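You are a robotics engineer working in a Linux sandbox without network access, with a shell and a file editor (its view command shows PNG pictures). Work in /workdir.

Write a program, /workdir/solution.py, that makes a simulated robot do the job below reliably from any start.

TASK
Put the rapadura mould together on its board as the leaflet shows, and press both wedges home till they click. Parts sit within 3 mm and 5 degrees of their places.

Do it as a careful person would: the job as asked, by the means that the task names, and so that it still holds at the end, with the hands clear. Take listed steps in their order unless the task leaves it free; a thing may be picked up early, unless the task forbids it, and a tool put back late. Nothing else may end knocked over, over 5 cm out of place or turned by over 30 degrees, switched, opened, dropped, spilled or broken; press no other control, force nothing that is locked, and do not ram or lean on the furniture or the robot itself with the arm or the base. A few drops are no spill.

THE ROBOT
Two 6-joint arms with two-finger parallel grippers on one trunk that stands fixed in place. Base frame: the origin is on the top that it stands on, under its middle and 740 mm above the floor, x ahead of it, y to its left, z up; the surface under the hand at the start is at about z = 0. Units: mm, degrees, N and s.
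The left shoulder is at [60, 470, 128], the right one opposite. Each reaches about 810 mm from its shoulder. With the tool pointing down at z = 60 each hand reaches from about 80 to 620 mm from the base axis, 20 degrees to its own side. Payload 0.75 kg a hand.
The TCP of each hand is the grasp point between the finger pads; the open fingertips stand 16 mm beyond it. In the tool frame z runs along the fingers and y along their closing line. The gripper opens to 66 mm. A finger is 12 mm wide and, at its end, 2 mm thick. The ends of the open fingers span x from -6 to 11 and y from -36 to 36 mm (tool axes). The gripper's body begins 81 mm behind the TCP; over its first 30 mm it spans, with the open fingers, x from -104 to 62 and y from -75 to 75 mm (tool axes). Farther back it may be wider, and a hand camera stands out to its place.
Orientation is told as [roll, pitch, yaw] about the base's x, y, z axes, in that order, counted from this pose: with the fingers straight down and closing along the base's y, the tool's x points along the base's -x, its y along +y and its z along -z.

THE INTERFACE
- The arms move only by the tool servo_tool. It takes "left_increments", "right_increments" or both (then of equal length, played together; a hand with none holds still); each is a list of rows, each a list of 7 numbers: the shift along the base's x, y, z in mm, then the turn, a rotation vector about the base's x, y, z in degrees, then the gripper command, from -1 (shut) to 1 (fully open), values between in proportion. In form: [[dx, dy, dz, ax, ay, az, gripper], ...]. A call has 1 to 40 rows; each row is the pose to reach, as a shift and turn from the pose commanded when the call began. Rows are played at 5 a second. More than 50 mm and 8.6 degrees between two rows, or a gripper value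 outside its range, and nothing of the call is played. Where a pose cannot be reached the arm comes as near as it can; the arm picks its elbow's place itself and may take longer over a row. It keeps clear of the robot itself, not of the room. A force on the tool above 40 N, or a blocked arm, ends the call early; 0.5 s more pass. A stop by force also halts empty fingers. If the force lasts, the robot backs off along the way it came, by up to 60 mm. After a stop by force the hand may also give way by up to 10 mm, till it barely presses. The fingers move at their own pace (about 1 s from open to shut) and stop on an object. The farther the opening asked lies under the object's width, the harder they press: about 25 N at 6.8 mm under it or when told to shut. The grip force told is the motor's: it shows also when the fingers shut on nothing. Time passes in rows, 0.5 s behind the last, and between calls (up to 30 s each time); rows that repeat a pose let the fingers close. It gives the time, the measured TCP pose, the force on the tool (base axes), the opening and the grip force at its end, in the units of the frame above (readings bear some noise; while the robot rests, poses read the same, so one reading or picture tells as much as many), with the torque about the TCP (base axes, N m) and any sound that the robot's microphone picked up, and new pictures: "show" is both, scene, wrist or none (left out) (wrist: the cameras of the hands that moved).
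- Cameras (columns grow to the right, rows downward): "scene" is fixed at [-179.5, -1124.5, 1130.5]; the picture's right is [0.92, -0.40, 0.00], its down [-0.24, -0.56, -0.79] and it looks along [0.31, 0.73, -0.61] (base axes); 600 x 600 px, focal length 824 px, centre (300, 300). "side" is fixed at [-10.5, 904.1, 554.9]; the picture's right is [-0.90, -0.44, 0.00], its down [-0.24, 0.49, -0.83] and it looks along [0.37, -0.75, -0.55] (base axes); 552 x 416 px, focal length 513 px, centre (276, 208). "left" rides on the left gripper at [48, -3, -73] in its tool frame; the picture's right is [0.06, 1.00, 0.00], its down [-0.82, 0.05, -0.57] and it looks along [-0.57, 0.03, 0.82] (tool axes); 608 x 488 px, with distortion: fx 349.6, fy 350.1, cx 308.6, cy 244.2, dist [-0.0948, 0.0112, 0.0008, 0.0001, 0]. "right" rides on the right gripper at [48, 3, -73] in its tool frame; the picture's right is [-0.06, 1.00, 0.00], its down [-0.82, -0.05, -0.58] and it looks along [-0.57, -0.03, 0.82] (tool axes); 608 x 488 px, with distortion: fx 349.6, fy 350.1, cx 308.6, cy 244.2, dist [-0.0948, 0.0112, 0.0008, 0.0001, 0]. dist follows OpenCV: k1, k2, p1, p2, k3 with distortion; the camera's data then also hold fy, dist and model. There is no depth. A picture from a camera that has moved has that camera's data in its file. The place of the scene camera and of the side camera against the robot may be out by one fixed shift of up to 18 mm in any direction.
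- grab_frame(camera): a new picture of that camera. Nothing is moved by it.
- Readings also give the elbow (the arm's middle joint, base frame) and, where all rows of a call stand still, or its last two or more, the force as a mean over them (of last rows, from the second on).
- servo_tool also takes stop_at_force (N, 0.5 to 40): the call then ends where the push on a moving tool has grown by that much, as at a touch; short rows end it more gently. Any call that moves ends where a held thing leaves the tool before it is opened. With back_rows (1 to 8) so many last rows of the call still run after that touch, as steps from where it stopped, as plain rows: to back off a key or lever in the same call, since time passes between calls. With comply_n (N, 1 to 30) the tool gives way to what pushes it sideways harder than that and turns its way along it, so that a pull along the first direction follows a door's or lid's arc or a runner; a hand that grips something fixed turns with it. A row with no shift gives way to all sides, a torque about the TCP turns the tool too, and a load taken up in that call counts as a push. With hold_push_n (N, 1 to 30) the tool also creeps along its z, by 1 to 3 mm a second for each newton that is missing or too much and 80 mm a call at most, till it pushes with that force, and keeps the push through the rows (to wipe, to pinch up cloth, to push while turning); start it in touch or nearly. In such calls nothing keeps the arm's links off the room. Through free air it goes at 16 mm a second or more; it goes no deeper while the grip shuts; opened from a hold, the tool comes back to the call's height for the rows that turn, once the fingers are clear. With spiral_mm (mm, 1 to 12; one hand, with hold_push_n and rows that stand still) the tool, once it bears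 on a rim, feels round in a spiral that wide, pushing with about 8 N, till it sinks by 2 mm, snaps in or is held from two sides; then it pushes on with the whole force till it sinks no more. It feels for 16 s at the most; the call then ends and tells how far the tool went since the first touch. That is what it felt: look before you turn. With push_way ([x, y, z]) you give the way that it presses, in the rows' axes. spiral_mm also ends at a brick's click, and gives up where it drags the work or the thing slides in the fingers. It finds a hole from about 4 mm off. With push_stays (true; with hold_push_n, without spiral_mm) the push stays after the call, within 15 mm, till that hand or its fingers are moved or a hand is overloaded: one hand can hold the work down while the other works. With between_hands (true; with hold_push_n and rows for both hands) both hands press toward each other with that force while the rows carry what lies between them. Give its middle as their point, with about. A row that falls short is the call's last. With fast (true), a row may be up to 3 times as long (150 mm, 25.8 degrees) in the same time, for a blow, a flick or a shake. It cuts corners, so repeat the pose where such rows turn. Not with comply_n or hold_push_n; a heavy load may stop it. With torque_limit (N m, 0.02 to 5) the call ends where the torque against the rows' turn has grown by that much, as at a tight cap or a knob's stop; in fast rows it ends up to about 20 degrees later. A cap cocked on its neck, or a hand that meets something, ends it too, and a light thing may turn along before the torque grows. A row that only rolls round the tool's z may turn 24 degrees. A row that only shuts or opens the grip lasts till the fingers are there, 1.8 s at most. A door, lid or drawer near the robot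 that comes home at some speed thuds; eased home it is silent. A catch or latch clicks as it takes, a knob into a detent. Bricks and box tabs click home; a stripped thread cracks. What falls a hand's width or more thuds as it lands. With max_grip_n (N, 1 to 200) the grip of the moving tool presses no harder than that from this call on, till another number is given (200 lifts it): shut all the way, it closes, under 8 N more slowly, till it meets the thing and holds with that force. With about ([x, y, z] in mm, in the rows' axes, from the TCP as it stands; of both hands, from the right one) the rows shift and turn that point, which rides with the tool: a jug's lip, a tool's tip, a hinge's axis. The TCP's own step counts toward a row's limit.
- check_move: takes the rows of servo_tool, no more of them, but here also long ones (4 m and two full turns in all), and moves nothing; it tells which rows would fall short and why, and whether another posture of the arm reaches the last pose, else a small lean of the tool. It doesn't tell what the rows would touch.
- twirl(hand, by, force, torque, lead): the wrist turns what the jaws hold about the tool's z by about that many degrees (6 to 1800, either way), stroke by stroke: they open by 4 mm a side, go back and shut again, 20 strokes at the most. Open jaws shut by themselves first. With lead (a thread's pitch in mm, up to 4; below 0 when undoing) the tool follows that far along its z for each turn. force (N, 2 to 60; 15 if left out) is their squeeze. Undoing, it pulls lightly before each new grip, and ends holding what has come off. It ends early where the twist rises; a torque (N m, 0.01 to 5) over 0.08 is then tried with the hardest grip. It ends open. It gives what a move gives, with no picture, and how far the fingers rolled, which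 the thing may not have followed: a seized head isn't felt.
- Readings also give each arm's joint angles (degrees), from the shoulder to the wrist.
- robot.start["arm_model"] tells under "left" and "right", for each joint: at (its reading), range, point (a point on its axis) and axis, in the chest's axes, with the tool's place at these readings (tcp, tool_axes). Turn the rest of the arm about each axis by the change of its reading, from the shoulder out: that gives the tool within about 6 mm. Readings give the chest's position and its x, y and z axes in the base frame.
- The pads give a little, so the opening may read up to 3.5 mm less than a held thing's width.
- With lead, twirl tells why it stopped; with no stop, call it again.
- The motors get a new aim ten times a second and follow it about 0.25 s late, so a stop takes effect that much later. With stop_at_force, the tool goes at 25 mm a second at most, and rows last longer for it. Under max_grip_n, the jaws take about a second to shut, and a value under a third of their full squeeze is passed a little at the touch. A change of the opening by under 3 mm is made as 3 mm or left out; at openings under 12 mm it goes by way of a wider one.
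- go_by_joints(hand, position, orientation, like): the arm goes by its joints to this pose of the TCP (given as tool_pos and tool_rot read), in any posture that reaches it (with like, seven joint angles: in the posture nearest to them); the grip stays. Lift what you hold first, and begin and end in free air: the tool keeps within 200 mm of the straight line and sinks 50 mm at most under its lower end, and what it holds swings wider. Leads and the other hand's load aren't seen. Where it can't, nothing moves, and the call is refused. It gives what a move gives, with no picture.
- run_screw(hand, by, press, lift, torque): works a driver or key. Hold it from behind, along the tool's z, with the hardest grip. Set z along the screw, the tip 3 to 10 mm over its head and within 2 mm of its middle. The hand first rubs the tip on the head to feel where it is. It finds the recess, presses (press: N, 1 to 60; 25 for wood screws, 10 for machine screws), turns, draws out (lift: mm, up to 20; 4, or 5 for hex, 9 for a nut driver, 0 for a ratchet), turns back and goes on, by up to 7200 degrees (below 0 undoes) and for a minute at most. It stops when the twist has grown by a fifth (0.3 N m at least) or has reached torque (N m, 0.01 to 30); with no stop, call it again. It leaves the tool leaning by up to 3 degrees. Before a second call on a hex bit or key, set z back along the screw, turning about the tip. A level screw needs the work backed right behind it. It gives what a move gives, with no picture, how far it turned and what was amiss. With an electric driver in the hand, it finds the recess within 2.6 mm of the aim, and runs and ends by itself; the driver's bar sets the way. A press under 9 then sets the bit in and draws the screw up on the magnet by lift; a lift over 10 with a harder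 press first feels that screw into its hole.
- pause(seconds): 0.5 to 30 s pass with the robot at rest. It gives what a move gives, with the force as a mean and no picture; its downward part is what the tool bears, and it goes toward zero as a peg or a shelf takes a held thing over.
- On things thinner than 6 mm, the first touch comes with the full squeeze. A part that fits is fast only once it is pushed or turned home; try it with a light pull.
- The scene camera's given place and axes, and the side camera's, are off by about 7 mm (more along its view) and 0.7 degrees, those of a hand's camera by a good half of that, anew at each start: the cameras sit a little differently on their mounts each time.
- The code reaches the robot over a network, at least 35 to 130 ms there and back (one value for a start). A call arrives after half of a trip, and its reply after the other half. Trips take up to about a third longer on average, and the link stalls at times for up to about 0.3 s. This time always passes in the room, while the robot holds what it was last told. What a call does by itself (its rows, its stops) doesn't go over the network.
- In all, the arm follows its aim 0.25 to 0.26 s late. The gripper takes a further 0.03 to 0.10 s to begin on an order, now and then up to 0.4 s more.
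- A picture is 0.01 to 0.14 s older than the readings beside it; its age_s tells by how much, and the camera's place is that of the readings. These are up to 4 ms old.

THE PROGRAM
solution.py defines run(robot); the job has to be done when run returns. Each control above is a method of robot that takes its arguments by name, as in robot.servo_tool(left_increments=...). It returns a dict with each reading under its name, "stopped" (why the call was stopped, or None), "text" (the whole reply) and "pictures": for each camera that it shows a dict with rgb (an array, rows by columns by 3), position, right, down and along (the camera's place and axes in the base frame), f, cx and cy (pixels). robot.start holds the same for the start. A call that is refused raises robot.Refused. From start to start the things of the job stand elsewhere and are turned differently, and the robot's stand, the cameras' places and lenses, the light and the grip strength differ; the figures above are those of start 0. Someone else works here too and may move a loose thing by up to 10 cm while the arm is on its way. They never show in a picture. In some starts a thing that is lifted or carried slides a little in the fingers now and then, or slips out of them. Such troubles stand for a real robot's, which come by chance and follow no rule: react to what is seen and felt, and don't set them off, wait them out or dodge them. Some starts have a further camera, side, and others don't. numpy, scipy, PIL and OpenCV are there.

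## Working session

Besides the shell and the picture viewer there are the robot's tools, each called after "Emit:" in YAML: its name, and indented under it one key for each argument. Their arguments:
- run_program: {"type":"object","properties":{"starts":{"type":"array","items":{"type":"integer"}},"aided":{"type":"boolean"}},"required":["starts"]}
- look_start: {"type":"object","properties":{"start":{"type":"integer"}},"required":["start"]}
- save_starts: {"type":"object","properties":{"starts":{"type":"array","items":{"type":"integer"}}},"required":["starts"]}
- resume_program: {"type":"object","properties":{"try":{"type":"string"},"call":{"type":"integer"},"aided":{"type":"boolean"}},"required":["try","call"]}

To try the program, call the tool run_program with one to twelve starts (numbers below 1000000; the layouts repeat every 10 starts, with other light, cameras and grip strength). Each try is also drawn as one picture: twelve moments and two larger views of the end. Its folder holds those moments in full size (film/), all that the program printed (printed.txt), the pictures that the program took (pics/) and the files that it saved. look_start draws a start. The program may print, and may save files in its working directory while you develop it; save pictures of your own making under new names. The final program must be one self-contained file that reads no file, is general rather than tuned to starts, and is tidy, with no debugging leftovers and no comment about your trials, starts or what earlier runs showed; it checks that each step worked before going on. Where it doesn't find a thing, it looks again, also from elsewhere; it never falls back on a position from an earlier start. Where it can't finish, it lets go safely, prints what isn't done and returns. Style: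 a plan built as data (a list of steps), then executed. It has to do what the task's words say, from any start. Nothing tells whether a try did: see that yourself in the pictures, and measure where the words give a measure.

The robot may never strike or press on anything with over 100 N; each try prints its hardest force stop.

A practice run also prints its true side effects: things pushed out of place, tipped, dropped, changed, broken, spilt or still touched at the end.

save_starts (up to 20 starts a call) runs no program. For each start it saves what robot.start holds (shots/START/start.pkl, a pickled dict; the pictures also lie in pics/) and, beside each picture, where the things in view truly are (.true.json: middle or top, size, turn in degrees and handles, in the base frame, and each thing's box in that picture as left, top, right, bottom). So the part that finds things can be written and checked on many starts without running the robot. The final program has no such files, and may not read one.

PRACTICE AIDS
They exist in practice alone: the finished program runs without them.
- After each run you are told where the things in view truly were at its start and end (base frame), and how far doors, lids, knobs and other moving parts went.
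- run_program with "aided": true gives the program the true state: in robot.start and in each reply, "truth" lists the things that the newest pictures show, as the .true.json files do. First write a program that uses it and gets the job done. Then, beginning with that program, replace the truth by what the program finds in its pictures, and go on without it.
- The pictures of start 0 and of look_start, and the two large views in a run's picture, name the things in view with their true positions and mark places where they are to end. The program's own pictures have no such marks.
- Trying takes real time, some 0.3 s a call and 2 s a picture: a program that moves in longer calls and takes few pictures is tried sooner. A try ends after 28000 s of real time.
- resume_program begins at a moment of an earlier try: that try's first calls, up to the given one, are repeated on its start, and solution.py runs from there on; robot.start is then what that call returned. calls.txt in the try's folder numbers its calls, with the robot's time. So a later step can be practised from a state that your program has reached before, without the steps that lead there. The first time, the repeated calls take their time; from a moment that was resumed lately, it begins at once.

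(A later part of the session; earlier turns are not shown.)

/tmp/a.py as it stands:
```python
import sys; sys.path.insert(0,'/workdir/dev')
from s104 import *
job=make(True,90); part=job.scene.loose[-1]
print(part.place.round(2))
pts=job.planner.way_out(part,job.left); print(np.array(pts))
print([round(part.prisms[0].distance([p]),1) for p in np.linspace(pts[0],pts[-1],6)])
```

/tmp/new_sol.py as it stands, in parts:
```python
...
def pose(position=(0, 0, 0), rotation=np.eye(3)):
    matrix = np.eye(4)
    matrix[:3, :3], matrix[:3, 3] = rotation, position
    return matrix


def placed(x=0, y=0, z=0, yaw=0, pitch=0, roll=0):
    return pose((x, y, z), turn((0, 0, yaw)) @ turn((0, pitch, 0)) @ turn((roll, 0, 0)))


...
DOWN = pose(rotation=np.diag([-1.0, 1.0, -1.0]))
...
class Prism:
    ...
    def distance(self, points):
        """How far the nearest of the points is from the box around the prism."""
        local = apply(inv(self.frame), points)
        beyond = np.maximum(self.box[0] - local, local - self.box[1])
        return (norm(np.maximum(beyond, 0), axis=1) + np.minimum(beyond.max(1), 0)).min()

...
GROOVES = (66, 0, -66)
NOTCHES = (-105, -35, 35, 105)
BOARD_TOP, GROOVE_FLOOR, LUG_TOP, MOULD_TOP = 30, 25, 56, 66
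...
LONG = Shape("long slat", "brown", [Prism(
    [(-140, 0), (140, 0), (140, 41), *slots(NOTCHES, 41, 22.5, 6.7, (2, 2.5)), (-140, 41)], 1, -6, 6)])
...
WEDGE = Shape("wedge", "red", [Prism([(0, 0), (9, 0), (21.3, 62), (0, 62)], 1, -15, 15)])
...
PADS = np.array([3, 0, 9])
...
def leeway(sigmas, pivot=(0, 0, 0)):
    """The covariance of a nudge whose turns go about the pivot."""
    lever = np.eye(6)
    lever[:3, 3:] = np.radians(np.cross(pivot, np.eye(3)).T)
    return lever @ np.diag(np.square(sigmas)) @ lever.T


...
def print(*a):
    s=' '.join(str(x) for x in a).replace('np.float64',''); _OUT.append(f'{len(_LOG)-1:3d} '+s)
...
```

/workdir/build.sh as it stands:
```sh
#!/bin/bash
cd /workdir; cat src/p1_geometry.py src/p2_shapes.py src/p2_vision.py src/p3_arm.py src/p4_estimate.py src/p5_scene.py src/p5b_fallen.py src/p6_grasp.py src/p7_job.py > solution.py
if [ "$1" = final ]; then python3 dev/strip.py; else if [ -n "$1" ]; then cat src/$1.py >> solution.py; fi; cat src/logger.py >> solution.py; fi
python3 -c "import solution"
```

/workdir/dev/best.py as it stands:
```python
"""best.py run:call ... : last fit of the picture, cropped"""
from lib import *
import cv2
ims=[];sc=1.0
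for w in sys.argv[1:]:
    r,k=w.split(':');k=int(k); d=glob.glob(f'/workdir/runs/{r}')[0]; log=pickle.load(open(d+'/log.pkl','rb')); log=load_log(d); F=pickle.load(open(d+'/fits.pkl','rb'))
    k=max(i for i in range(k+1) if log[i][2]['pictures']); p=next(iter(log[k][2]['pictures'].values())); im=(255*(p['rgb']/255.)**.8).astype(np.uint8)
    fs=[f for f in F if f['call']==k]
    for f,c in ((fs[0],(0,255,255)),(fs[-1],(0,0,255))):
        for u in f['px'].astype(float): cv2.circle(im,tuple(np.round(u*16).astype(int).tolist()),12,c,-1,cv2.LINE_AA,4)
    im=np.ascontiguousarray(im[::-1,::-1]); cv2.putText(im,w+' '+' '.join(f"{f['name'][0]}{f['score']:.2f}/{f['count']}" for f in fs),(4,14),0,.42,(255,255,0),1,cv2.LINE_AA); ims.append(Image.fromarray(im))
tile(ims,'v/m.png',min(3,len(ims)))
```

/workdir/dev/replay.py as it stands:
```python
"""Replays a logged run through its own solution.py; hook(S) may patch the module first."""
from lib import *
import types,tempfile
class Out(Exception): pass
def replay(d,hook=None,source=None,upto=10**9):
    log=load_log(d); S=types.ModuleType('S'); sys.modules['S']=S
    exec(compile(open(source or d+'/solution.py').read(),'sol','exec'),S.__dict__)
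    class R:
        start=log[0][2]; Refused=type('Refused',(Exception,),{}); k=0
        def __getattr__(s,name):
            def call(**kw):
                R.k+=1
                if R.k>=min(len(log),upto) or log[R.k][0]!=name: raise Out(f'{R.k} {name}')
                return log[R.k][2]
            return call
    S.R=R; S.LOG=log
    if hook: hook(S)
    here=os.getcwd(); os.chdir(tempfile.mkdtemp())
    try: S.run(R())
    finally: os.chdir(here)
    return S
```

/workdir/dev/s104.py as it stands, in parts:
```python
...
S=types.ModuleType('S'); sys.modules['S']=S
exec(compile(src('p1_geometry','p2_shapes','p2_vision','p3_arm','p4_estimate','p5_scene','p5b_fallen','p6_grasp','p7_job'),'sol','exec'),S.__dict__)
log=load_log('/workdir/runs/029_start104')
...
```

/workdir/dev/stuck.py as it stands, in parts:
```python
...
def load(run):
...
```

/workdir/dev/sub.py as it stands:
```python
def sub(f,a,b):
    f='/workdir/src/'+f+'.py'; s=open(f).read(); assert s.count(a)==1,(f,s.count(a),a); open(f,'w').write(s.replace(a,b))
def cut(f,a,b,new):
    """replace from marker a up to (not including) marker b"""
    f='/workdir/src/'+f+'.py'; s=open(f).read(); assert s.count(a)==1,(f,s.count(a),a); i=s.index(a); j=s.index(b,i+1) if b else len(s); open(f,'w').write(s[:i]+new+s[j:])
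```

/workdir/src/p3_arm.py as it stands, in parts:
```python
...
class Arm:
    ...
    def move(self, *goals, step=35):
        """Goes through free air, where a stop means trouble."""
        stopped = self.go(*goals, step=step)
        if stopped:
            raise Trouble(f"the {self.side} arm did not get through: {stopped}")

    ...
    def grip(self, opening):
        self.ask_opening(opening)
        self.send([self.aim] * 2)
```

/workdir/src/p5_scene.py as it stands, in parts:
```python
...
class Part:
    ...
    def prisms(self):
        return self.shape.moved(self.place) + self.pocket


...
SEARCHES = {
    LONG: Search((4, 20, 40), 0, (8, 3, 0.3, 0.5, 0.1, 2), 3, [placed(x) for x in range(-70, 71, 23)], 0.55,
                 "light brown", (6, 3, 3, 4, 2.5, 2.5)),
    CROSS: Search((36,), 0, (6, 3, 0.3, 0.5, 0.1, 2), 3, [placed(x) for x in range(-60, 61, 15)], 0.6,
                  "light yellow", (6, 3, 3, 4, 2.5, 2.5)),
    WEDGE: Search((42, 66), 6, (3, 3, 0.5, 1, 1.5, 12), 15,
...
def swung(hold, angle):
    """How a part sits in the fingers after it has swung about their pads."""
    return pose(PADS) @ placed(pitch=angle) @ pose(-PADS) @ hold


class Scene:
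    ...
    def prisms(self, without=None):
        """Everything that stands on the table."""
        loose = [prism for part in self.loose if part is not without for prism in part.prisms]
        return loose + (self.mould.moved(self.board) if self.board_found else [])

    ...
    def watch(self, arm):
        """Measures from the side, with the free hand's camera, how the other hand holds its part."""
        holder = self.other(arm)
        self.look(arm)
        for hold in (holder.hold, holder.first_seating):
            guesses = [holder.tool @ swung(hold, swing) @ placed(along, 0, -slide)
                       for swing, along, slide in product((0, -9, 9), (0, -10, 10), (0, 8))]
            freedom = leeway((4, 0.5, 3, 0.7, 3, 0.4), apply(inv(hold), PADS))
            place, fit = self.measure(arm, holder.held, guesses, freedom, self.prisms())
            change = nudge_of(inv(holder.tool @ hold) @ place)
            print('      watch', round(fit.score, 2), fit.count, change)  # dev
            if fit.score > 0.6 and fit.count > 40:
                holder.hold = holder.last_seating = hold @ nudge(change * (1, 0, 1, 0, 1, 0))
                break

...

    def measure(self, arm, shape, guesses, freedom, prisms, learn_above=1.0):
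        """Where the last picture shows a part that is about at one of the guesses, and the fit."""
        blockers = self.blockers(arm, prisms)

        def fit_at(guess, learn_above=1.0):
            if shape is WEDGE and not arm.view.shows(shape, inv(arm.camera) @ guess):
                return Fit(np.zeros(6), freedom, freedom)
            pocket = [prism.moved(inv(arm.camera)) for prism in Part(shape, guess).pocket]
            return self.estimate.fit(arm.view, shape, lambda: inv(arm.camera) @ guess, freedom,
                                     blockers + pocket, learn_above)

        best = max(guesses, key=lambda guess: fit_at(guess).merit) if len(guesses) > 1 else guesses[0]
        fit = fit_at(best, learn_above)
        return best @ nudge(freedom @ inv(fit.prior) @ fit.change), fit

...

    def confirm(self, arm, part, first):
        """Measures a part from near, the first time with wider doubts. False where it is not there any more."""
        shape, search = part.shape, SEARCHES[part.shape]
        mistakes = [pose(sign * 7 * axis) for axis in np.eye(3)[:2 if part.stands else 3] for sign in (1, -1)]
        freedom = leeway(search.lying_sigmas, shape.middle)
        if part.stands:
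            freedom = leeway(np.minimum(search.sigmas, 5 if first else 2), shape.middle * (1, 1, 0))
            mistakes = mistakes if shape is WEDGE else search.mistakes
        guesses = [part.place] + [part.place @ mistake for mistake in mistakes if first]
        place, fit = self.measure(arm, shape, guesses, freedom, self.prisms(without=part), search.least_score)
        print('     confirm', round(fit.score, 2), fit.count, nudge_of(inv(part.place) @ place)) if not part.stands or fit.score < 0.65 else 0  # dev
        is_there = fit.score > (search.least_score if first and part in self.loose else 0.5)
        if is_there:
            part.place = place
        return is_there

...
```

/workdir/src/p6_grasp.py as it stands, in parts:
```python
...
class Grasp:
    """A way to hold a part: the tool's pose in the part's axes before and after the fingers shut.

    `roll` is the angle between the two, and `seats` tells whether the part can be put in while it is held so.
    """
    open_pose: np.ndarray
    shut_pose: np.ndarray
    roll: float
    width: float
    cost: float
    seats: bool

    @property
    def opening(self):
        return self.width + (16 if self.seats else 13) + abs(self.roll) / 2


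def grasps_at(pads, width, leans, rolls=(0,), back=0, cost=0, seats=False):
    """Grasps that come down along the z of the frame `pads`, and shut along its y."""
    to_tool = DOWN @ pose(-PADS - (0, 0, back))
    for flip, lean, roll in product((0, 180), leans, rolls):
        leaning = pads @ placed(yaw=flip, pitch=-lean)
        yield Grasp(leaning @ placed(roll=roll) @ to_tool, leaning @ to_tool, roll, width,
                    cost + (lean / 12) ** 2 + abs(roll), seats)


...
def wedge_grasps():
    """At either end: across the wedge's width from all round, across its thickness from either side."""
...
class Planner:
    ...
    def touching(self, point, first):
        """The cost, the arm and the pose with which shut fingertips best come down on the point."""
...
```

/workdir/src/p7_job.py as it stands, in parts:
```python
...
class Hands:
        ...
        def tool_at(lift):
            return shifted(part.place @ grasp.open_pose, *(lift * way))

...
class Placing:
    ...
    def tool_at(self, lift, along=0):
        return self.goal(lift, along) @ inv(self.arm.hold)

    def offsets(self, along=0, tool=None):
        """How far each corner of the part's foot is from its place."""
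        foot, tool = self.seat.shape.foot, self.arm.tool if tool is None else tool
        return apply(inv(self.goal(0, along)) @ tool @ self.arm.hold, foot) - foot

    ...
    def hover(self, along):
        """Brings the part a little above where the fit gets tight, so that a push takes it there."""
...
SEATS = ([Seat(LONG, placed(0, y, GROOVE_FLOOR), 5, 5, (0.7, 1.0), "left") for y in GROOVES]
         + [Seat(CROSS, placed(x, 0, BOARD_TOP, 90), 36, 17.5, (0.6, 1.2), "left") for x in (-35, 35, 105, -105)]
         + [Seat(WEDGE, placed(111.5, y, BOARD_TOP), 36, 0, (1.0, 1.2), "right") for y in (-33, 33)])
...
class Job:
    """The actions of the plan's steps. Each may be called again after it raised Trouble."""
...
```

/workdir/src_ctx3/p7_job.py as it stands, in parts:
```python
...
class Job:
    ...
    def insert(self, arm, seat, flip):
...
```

View /workdir/v/m.png

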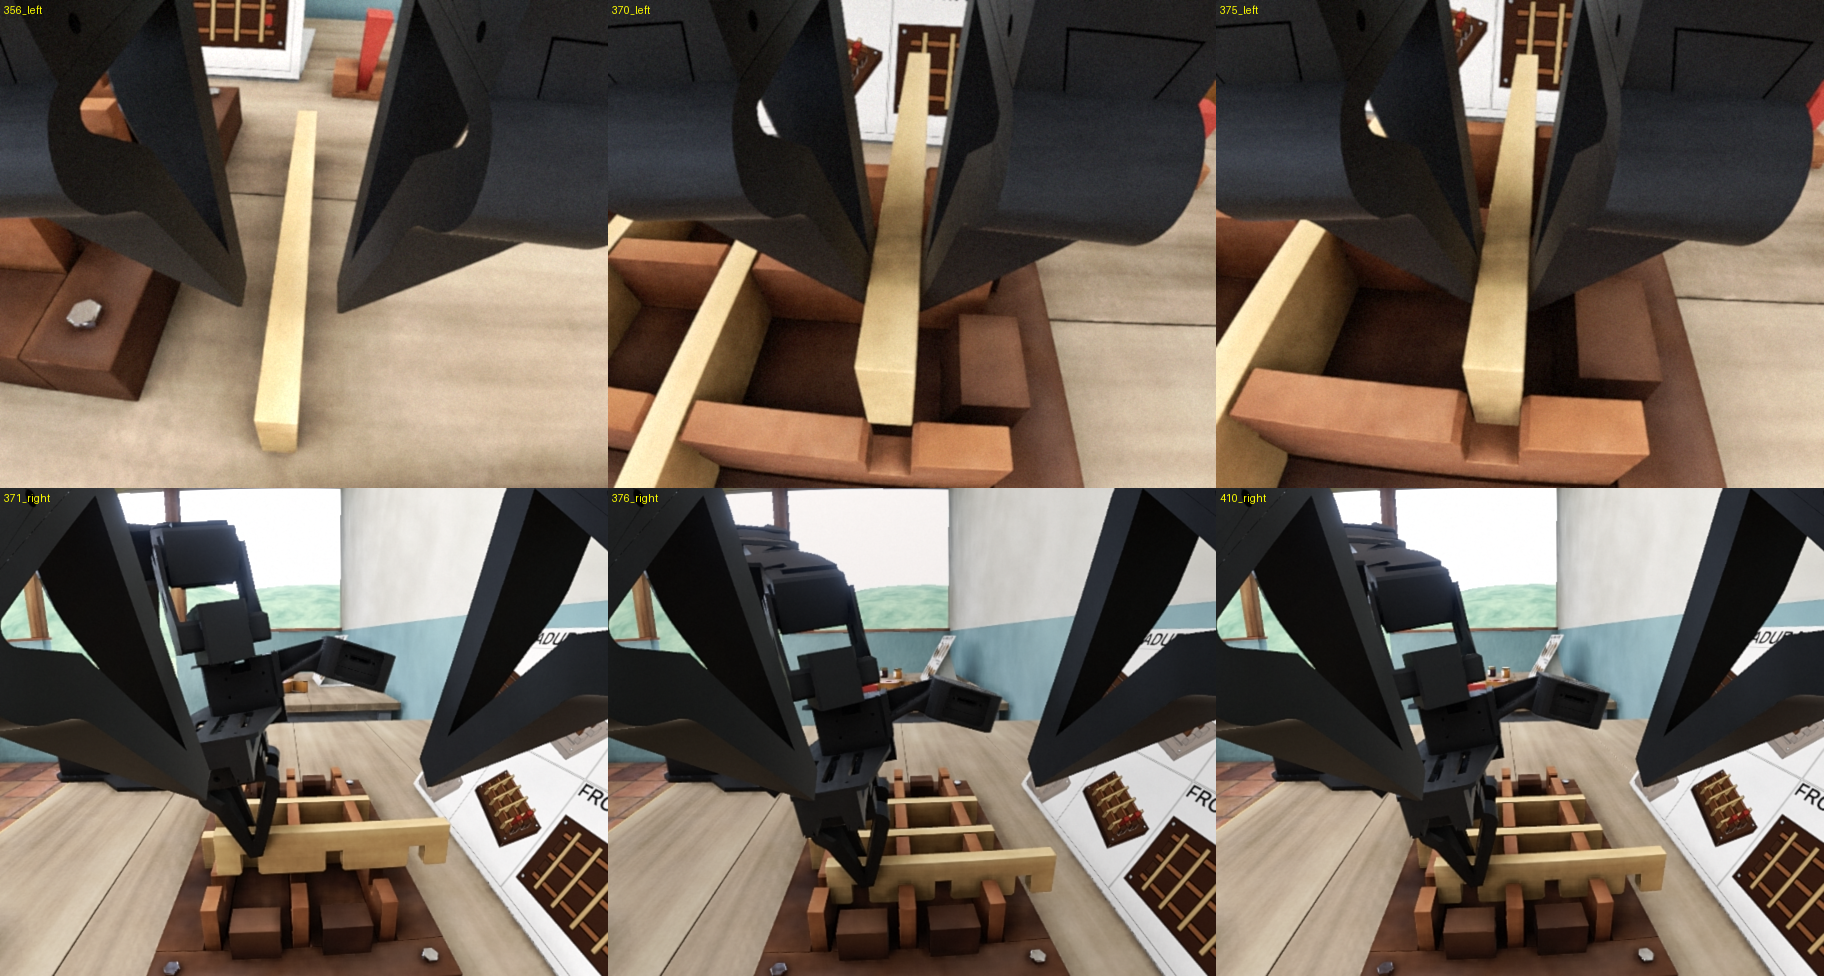

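```bash
cd /workdir/dev && grep -n "lay cross slat\|chose\|stage\|take " ../runs/029_start102/out.txt | sed -n 12,40p | cut -c1-140; cat > c102.py <<'EOF'
from replay import *
import copy
keep={}
def hook(S):
    init=S.Job.__init__
    def new(self,robot): init(self,robot); keep['job']=self
    S.Job.__init__=new
S=replay('/workdir/runs/029_start102',hook,upto=int(sys.argv[1]))
job=keep['job']; sc=job.scene
pickle.dump(dict(state=sc.estimate.state,spread=sc.estimate.spread,joints={s:a.joints for s,a in sc.arms.items()},filled=[S.SEATS.index(s) for s in sc.filled],loose=[(p.shape.name,p.place) for p in sc.loose]),open('c102.pkl','wb'))
print(S._OUT[-6:-1])
EOF
```

```text
46:128 lay cross slat 2 into its notches
47:128   chose [ 251.9 -165.2   18. ] [50.2  0.  32.6  0.  15.   0. ] 6.8
48:134    take 45 [-1.4  1.8  0.2  0.1  0.5 -0.2]
66:176 lay cross slat 3 into its notches
67:176   stage [ 428.1 -132.7   18. ] [290. -80.   0.] 180.0 [-36.    0.   33.7   0.   -0.  180. ] 4.140674730127385
68:183    take 45 [ 1.  -0.1 -1.8 -0.2  0.3 -0.5]
70:197   chose [290.5 -79.1  18. ] [ 31.3   0.   34.   12.6  -0.  179.6] 4.3
71:201    take 45 [-0.6  0.7 -0.1  0.3 -0.2  0.5]
90:241 lay cross slat 4 into its notches
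91:241   stage [ 162.7 -192.1   18. ] [290. -80.   0.] 0.0 [36.   0.  33.7  0.   0.   0. ] 4.181210215912355
92:245    take 45 [ 2.3  2.9 -0.2 -0.  -0.4 -0.4]
93:250    take 32 [ 0.6 -1.1  0.2 -0.1  0.1  0.4]
96:263   chose [289.  -80.9  18. ] [-31.3   0.   34.    0.   -8.    0. ] 4.0
97:267    take 45 [-0.7 -0.5  0.6  0.3 -0.   0.4]
111:298   chose [ 505.6 -186.3   37. ] [  3.   0.  57.   0.  -0. 180.] 0.1
112:302    take 45 [-2.3 -0.9 -0.8  0.7  0.5  0.4]
124:331   chose [ 508.8 -132.5   37. ] [  5.4   0.   57.5  23.5  -0.  178.5] 1.7
125:336    take 45 [-3.1  1.5  0.2  1.1  0.1  0.1]
126:339    take 32 [ 0.5 -0.2  1.3  0.2  0.1 -0. ]
```

```bash
cd /workdir && grep -H "take 45" runs/02[3579]_*/out.txt | awk -F'[][]' '{split($2,a," "); if (a[1]^2+a[2]^2>64) print $0}' | cut -c1-150 | head -50; grep -H "take 45" runs/02[3579]_*/out.txt | wc -l;  grep -H "watch" runs/02[3579]_*/out.txt | awk -F'[][]' '{split($2,a," "); if (a[1]^2>16) print $0}' | cut -c1-150 | head -50
```

```text
runs/023_start74/out.txt:106    take 45 [-4.2 15.4 -3.6  0.6  1.8 -0.4]
runs/025_start1/out.txt:104    take 45 [ 7.3 -8.3 -3.3  0.4 -1.  -1.8]
runs/025_start1/out.txt:316    take 45 [-5.5 -7.  -2.6 -1.6 -0.5 -2.6]
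runs/025_start1/out.txt:810    take 45 [-6.9 -6.   2.5 -2.3  0.9 -2.2]
runs/025_start20/out.txt:168    take 45 [ 9.   1.   2.4 -0.2 -0.2  0.2]
runs/025_start20/out.txt:345    take 45 [ -3.9   8.4 -30.    2.4   1.5   0.1]
runs/025_start20/out.txt:613    take 45 [-3.7 -7.5 -6.  -0.9  0.2 -1.2]
runs/025_start4/out.txt:486    take 45 [  4.1 -18.9 -86.9  -1.7  -1.3   1.2]
runs/025_start9/out.txt:606    take 45 [  55.4   -1.9 -170.6   31.6   21.9 -150.6]
runs/027_start1/out.txt:148    take 45 [-4.4  7.6 -7.   1.5  1.1 -0.5]
runs/027_start8/out.txt:235    take 45 [-4.7 11.   1.5  0.3 -0.7  0.2]
runs/029_start108/out.txt:316    take 45 [-1.5  8.8 -0.7 -0.6 -0.3  0.2]
480
runs/023_start74/out.txt:120       watch 0.73 130 [-13.2   0.    1.3  -0.   -0.6   0. ]
runs/027_start8/out.txt:249       watch 0.25 143 [-10.8  -0.2  -0.7  -0.1  -1.    0.1]
```

```bash
cd /workdir/dev && cat > /tmp/b.py <<'EOF'
import pickle,sys,numpy as np
np.set_printoptions(suppress=True,precision=1,linewidth=200)
for d,c in (('023_start74',106),('027_start8',235),('029_start108',316),('029_start102',134),('029_start102',201)):
    F=[f for f in pickle.load(open(f'/workdir/runs/{d}/fits.pkl','rb')) if f['call']==c and 'slat' in f['name']]
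    print(d,c)
    for f in F:
        o=(np.linalg.inv(F[0]['guess'])@f['place'])[:3,3]; g=(np.linalg.inv(F[0]['guess'])@f['guess'])[0,3]
        print('  guess',round(g),'->',o,round(f['score'],2),f['count'],'merit',round(np.sqrt(f['count'])*(f['score']-.4),2))
EOF
python3 /tmp/b.py; cd ..; python3 dev/best.py 023_start74:106 027_start8:235
```

```text
023_start74 106
  guess 0 -> [1.3 1.3 0.4] 0.74 165 merit 4.39
  guess -60 -> [-62.5   1.6   0.5] 0.72 89 merit 2.99
  guess -45 -> [-47.2   1.5   0.5] 0.7 109 merit 3.16
  guess -30 -> [-33.4   1.4   0.6] 0.71 126 merit 3.5
  guess -15 -> [-16.9   2.3   0.1] 0.85 148 merit 5.49
  guess 0 -> [1.3 1.3 0.4] 0.74 165 merit 4.39
  guess 15 -> [13.2  2.   0.1] 0.86 174 merit 6.04
  guess 30 -> [33.5  1.7  0.1] 0.78 194 merit 5.32
  guess 45 -> [48.3  1.5  0.1] 0.71 201 merit 4.46
  guess 60 -> [65.7  0.5  0.2] 0.6 205 merit 2.81
  guess 15 -> [13.2  2.   0.1] 0.86 174 merit 6.04
027_start8 235
  guess 0 -> [ 6.  -2.   0.2] 0.87 149 merit 5.69
  guess -60 -> [-57.3  -2.3  -0.9] 0.68 170 merit 3.6
  guess -45 -> [-42.6  -2.2  -0.4] 0.7 186 merit 4.04
  guess -30 -> [-27.5  -2.1   0.6] 0.75 182 merit 4.71
  guess -15 -> [-15.   -2.    1.3] 0.84 172 merit 5.79
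  guess 0 -> [ 6.  -2.   0.2] 0.87 149 merit 5.69
  guess 15 -> [11.4 -2.   1.7] 0.88 150 merit 5.89
  guess 30 -> [30.1 -2.   0.9] 0.83 146 merit 5.25
  guess 45 -> [44.9 -1.8  1.3] 0.85 141 merit 5.36
  guess 60 -> [60.  -1.7  1.5] 0.85 137 merit 5.28
  guess 15 -> [11.4 -2.   1.7] 0.88 150 merit 5.89
029_start108 316
  guess 0 -> [ 5.7  2.  -0. ] 0.89 160 merit 6.25
  guess -60 -> [-58.4   1.9  -0.7] 0.76 88 merit 3.34
  guess -45 -> [-41.4   2.   -0.8] 0.69 115 merit 3.12
  guess -30 -> [-25.7   2.   -0.7] 0.75 132 merit 4.01
  guess -15 -> [-7.5  2.  -0.6] 0.68 149 merit 3.41
  guess 0 -> [ 5.7  2.  -0. ] 0.89 160 merit 6.25
  guess 15 -> [ 7.6  2.1 -0.8] 0.89 162 merit 6.28
  guess 30 -> [38.5  2.2 -0.3] 0.64 186 merit 3.25
  guess 45 -> [44.1  2.3 -0.9] 0.63 188 merit 3.09
  guess 60 -> [58.6  2.2 -0.5] 0.56 199 merit 2.26
  guess 15 -> [ 7.6  2.1 -0.8] 0.89 162 merit 6.28
029_start102 134
  guess 0 -> [0.8 0.9 0.6] 0.92 153 merit 6.47
  guess -60 -> [-60.2   1.2   0.5] 0.82 76 merit 3.67
  guess -45 -> [-45.1   1.2   0.6] 0.85 96 merit 4.37
  guess -30 -> [-29.6   1.1   0.7] 0.87 114 merit 4.98
  guess -15 -> [-15.    1.    0.8] 0.88 137 merit 5.56
  guess 0 -> [0.8 0.9 0.6] 0.92 153 merit 6.47
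  guess 15 -> [17.8  0.8  0.6] 0.8 167 merit 5.19
  guess 30 -> [25.5  0.8  0.5] 0.78 174 merit 5.02
  guess 45 -> [45.9  0.7  0.6] 0.68 193 merit 3.87
  guess 60 -> [63.9  0.6  0.5] 0.69 203 merit 4.17
  guess 0 -> [0.8 0.9 0.6] 0.92 153 merit 6.47
029_start102 201
  guess 0 -> [1.9 0.2 0.3] 0.92 100 merit 5.23
  guess -60 -> [-56.4  -0.    0.2] 0.6 104 merit 2.04
  guess -45 -> [-39.5   0.    0.2] 0.64 114 merit 2.52
  guess -30 -> [-27.1   0.1   0.2] 0.68 120 merit 3.08
  guess -15 -> [-14.7   0.1   0.3] 0.83 106 merit 4.45
  guess 0 -> [1.9 0.2 0.3] 0.92 100 merit 5.23
  guess 15 -> [15.   0.3  0.3] 0.89 97 merit 4.82
  guess 30 -> [30.3  0.3  0.3] 0.89 93 merit 4.72
  guess 45 -> [45.1  0.4  0.3] 0.88 88 merit 4.47
  guess 60 -> [60.1  0.5  0.3] 0.86 83 merit 4.19
  guess 0 -> [1.9 0.2 0.3] 0.92 100 merit 5.23
```

View /workdir/v/m.png

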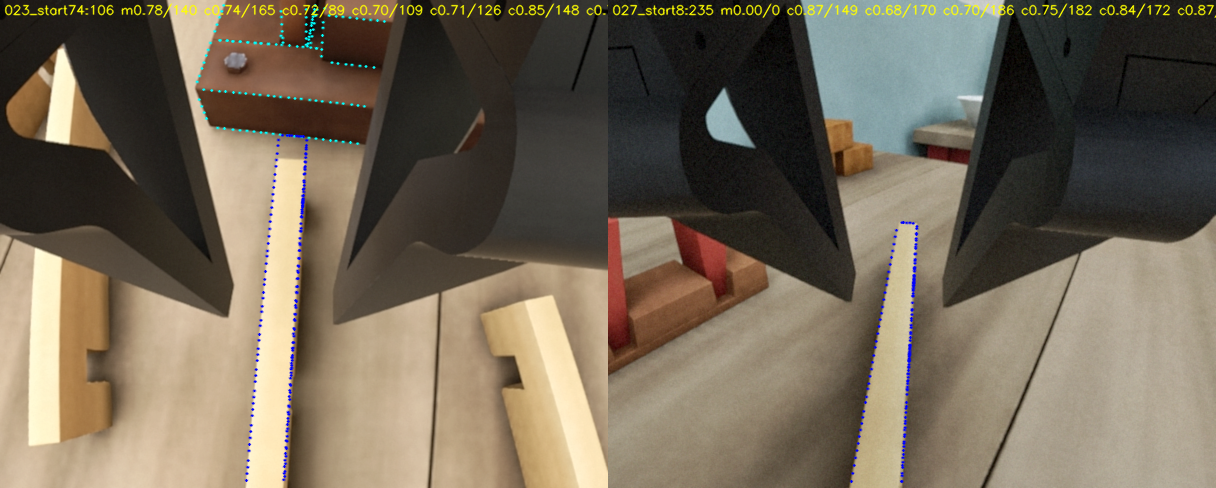

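```bash
cd /workdir && cat src/x_drop3.py && cat > /tmp/ed.py <<'EOF'
import sys; sys.path.insert(0,'/workdir/dev')
from sub import sub,cut
# watcher
sub('p5_scene','''        for hold in (holder.hold, holder.first_seating):
            guesses = [holder.tool @ swung(hold, swing) @ placed(along, 0, -slide)
                       for swing, along, slide in product((0, -9, 9), (0, -10, 10), (0, 8))]
''','''        slips = {*product((0, -9, 9), (0, -10, 10), (0, 8)), *product((0,), range(-50, 51, 10), (0,))}
        for hold in (holder.hold, holder.first_seating):
            guesses = [holder.tool @ swung(hold, swing) @ placed(along, 0, -slide) for swing, along, slide in slips]
''')
# confirm
sub('p5_scene','''    def measure(self, arm, shape, guesses, freedom, prisms, learn_above=1.0):
        """Where the last picture shows a part that is about at one of the guesses, and the fit."""
''','''    def measure(self, arm, shape, guesses, freedom, prisms, learn_above=1.0, favour=1.0):
        """Where the last picture shows a part that is about at one of the guesses, and the fit.

        The merit of the first guess counts `favour` times.
        """
''')
sub('p5_scene','''        best = max(guesses, key=lambda guess: fit_at(guess).merit) if len(guesses) > 1 else guesses[0]
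''','''        best = guesses[0]
        if len(guesses) > 1:
            best = max(guesses, key=lambda guess: fit_at(guess).merit * (favour if guess is guesses[0] else 1))
''')
cut('p5_scene','''    def confirm(self, arm, part, first):''','''        print('     confirm\'''','''    def confirm(self, arm, part, first):
        """Measures a part from near, the first time with wider doubts. False where it is not there any more.

        A standing slat is seen end on, which tells little about its place along itself, so the known place is favoured.
        """
        shape, search = part.shape, SEARCHES[part.shape]
        mistakes = [pose(sign * 7 * axis) for axis in np.eye(3)[:2 if part.stands else 3] for sign in (1, -1)]
        freedom, favour = leeway(search.lying_sigmas, shape.middle), 1
        if part.stands:
            freedom = leeway(np.minimum(search.sigmas, 5 if first else 2), shape.middle * (1, 1, 0))
        if part.stands and shape is not WEDGE:
            mistakes, favour = search.mistakes, 1.5
        guesses = [part.place] + [part.place @ mistake for mistake in mistakes if first]
        place, fit = self.measure(arm, shape, guesses, freedom, self.prisms(without=part), search.least_score, favour)
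''')
# grasps
cut('p6_grasp','@dataclass(eq=False)\nclass Grasp:','def wedge_grasps():','''@dataclass(eq=False)
class Grasp:
    """A way to hold a part: the tool's pose in the part's axes before and after the fingers shut.

    `roll` is the angle between the two, and `play` how much wider than the part the fingers open.
    `seats` tells whether the part can be put in while it is held so.
    """
    open_pose: np.ndarray
    shut_pose: np.ndarray
    roll: float
    width: float
    play: float
    cost: float
    seats: bool

    @property
    def opening(self):
        return self.width + self.play + abs(self.roll) / 2


def grasps_at(pads, width, leans, rolls=(0,), back=0, play=13, cost=0, seats=False):
    """Grasps that come down along the z of the frame `pads`, and shut along its y."""
    to_tool = DOWN @ pose(-PADS - (0, 0, back))
    for flip, lean, roll in product((0, 180), leans, rolls):
        leaning = pads @ placed(yaw=flip, pitch=-lean)
        yield Grasp(leaning @ placed(roll=roll) @ to_tool, leaning @ to_tool, roll, width, play,
                    cost + (lean / 12) ** 2 + abs(roll), seats)


def slat_grasps(shape, top_offsets, solid_offsets, slot_middles, slot_height):
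    """From the top and the foot across the slat's thickness; from either face across its height, or a tooth."""
    thickness, height = shape.size[1:]
    for x in top_offsets:
        yield from grasps_at(placed(x, 0, height / 2 + 6.7), thickness, (0, 8, -8, 15, -15, 22, -22, 28, -28),
                             (0, 7, -7, 13, -13), play=16, cost=abs(x) / 10, seats=True)
    for x, roll in product(solid_offsets, (180, 90, -90)):
        yield from grasps_at(placed(x, 0, height / 2, roll=roll), thickness if roll == 180 else height,
                             (0, 15, -15, 28, -28), back=4.5, cost=abs(x) / 25)
    for (first, second), roll in product(pairwise(slot_middles), (90, -90)):
        yield from grasps_at(placed((first + second) / 2, 0, slot_height, roll=roll) @ placed(yaw=90),
                             abs(second - first) - 2 * HALF_SLOT, (0, 15, -15), back=4.5, play=7,
                             cost=3 + abs(first + second) / 50)


''')
sub('p6_grasp','''    for grasp in grasps_at(placed(6, 0, 48), WEDGE.size[1], (-25, -15, -32, -40, -46, 0, 15, 25, 32, 40), seats=True):
''','''    for grasp in grasps_at(placed(6, 0, 48), WEDGE.size[1], (-25, -15, -32, -40, -46, 0, 15, 25, 32, 40),
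                           play=16, seats=True):
''')
sub('p6_grasp','(0, 70, -70))),','(0, 70, -70), NOTCHES, 36)),')
sub('p6_grasp','(33, -33, 46, -46))),','(33, -33, 46, -46), GROOVES, 5)),')
sub('p1_geometry','from itertools import product','from itertools import pairwise, product')
sub('p2_shapes','BOARD_TOP, GROOVE_FLOOR, LUG_TOP, MOULD_TOP = 30, 25, 56, 66','HALF_SLOT = 6.7\nBOARD_TOP, GROOVE_FLOOR, LUG_TOP, MOULD_TOP = 30, 25, 56, 66')
sub('p2_shapes','41, 22.5, 6.7, (2, 2.5))','41, 22.5, HALF_SLOT, (2, 2.5))')
sub('p2_shapes','0, 18.5, 6.7)','0, 18.5, HALF_SLOT)')
# release
sub('p3_arm','self.grip_command, self.clicked, self.aim_known = 1.0, False, True','self.grip_command, self.play, self.clicked, self.aim_known = 1.0, 14, False, True')
sub('p7_job','''        arm.move(tool_at(0), step=6)
''','''        arm.play = min(grasp.play + 1, 14)
        arm.move(tool_at(0), step=6)
''')
sub('p7_job','arm.grip(min(arm.opening + 14, arm.FULL_OPENING))','arm.grip(min(arm.opening + arm.play, arm.FULL_OPENING))')
# push
sub('p6_grasp','''            behind = next(point for point in line if part.prisms[0].distance([point]) > 14)
            if self.touching(behind, first)[0] < self.FAIR:
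                return [behind, behind + shift + 10 * way]
''','''            contact, behind = (next(point for point in line if part.prisms[0].distance([point]) > gap)
                               for gap in (4, 14))
            grazes = norm(contact - behind) > 17
            if not grazes and self.touching(behind, first)[0] < self.FAIR:
                return [behind, contact + shift]
''')
# pecks
sub('p7_job','''        for along in (0, 1, -1, 2, -2, 3, -3):
            self.hover(along)
''','''        along = 0
        for blind_try in (1, -1, 2, -2, 3, -3, 0, 0):
            self.hover(along)
''')
sub('p7_job','''            if self.offsets()[:, 2].max() < gate - 2:
                break
''','''            heights = self.offsets()[:, 2]
            if heights.max() < gate - 2:
                break
            caught_at_one_end = self.seat.shape is LONG and np.ptp(heights) > 3
            along = along - 0.9 * np.sign(LONG.foot[heights.argmax(), 0]) if caught_at_one_end else blind_try
''')
EOF
python3 /tmp/ed.py && ./build.sh && cd dev && python3 s104.py && python3 /tmp/a.py
```

```text
_lift=Hands.lift; _take=Hands.take; _state={}
_run0=run
def run(robot):
    rng=np.random.default_rng(int(abs(robot.start['pictures']['left']['rgb'].astype(int).sum())))
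    _state.update(rng=rng,todo={int(rng.integers(0,3)),int(rng.integers(3,5)),int(rng.integers(5,7)),int(rng.integers(7,9))},now=False)
    _run0(robot)
def take(self,arm,part,grasp):
    n=len(self.scene.filled); _state['now']=n in _state['todo']; _state['todo'].discard(n); _state['w']=grasp.width
    try: _take(self,arm,part,grasp)
    finally: _state['now']=False
def lift(arm):
    if not _state['now']: return _lift(arm)
    rng=_state['rng']; rise=max(CARRY_HEIGHTS[arm.held]-arm.lowest(arm.tool),0)
    top=arm.raised(arm.tool,arm.tool[2,3]+rise); to=np.array([330,150])-top[:2,3]; far=arm.raised(shifted(top,*(110*to/norm(to))),0)@placed(yaw=rng.normal()*12)
    path=[arm.tool]+arm.way(arm.tool,top,20)+arm.way(top,far,20)
    k=int(rng.integers(0,len(path)-3))
    if k: arm.go(*path[1:k+1],step=21)
    arm.lost=Part(arm.held,arm.tool@arm.hold); arm.held=None; arm.ask_opening(_state['w']+6); arm.follow(path[k+1:k+4])
    raise Trouble('forced drop')
Hands.take=take; Hands.lift=staticmethod(lift)
--- lying False 0
left 17.46703086718345
 part [ 98. -71.  18.] spot [290. -80.   0.] 0.0 cost 20.684237746990053 reach True
   relay None 0 2.2
   aside 19.66111111111111
 part [168. -96.  18.] spot [290. -80.   0.] 0.0 cost 4.091676323018511 reach True
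   relay None 0 2.6
   aside 3.3
--- lying True 90
left 17.46703086718345
 part [ 98. -71.  18.] spot [ 305. -125.    0.] 0.0 cost 20.616835797034902 reach False
   relay None 0 2.2
   aside 19.66111111111111
 part [168. -96.  18.] spot [ 290. -125.    0.] 0.0 cost 4.044546145252611 reach False
   relay None 0 2.6
   aside 3.3
 part [290. -57.   6.] spot [290. -80.   0.] 0.0 cost 80 reach True
   relay right 2 1.1
   aside 5.8825
--- lying True -90
left 17.46703086718345
 part [ 98. -71.  18.] spot [ 305. -125.    0.] 0.0 cost 20.616835797034902 reach False
   relay None 0 2.2
   aside 19.66111111111111
 part [168. -96.  18.] spot [ 290. -125.    0.] 0.0 cost 4.044546145252611 reach False
   relay None 0 2.6
   aside 3.3
 part [290. -57.   6.] spot [290. -80.   0.] 0.0 cost 80 reach True
   relay right 2 1.1
   aside 5.8825
[[  1.     0.    -0.07 291.26]
 [ -0.07   0.    -1.   -39.04]
 [  0.     1.     0.     6.  ]
 [  0.     0.     0.     1.  ]]
[[289.37 -65.98  12.  ]
 [289.37 -65.98   6.  ]
 [292.85 -85.67   6.  ]]
[np.float64(-0.0), np.float64(-1.2), np.float64(-1.2), np.float64(2.6), np.float64(6.5), np.float64(10.4)]
```

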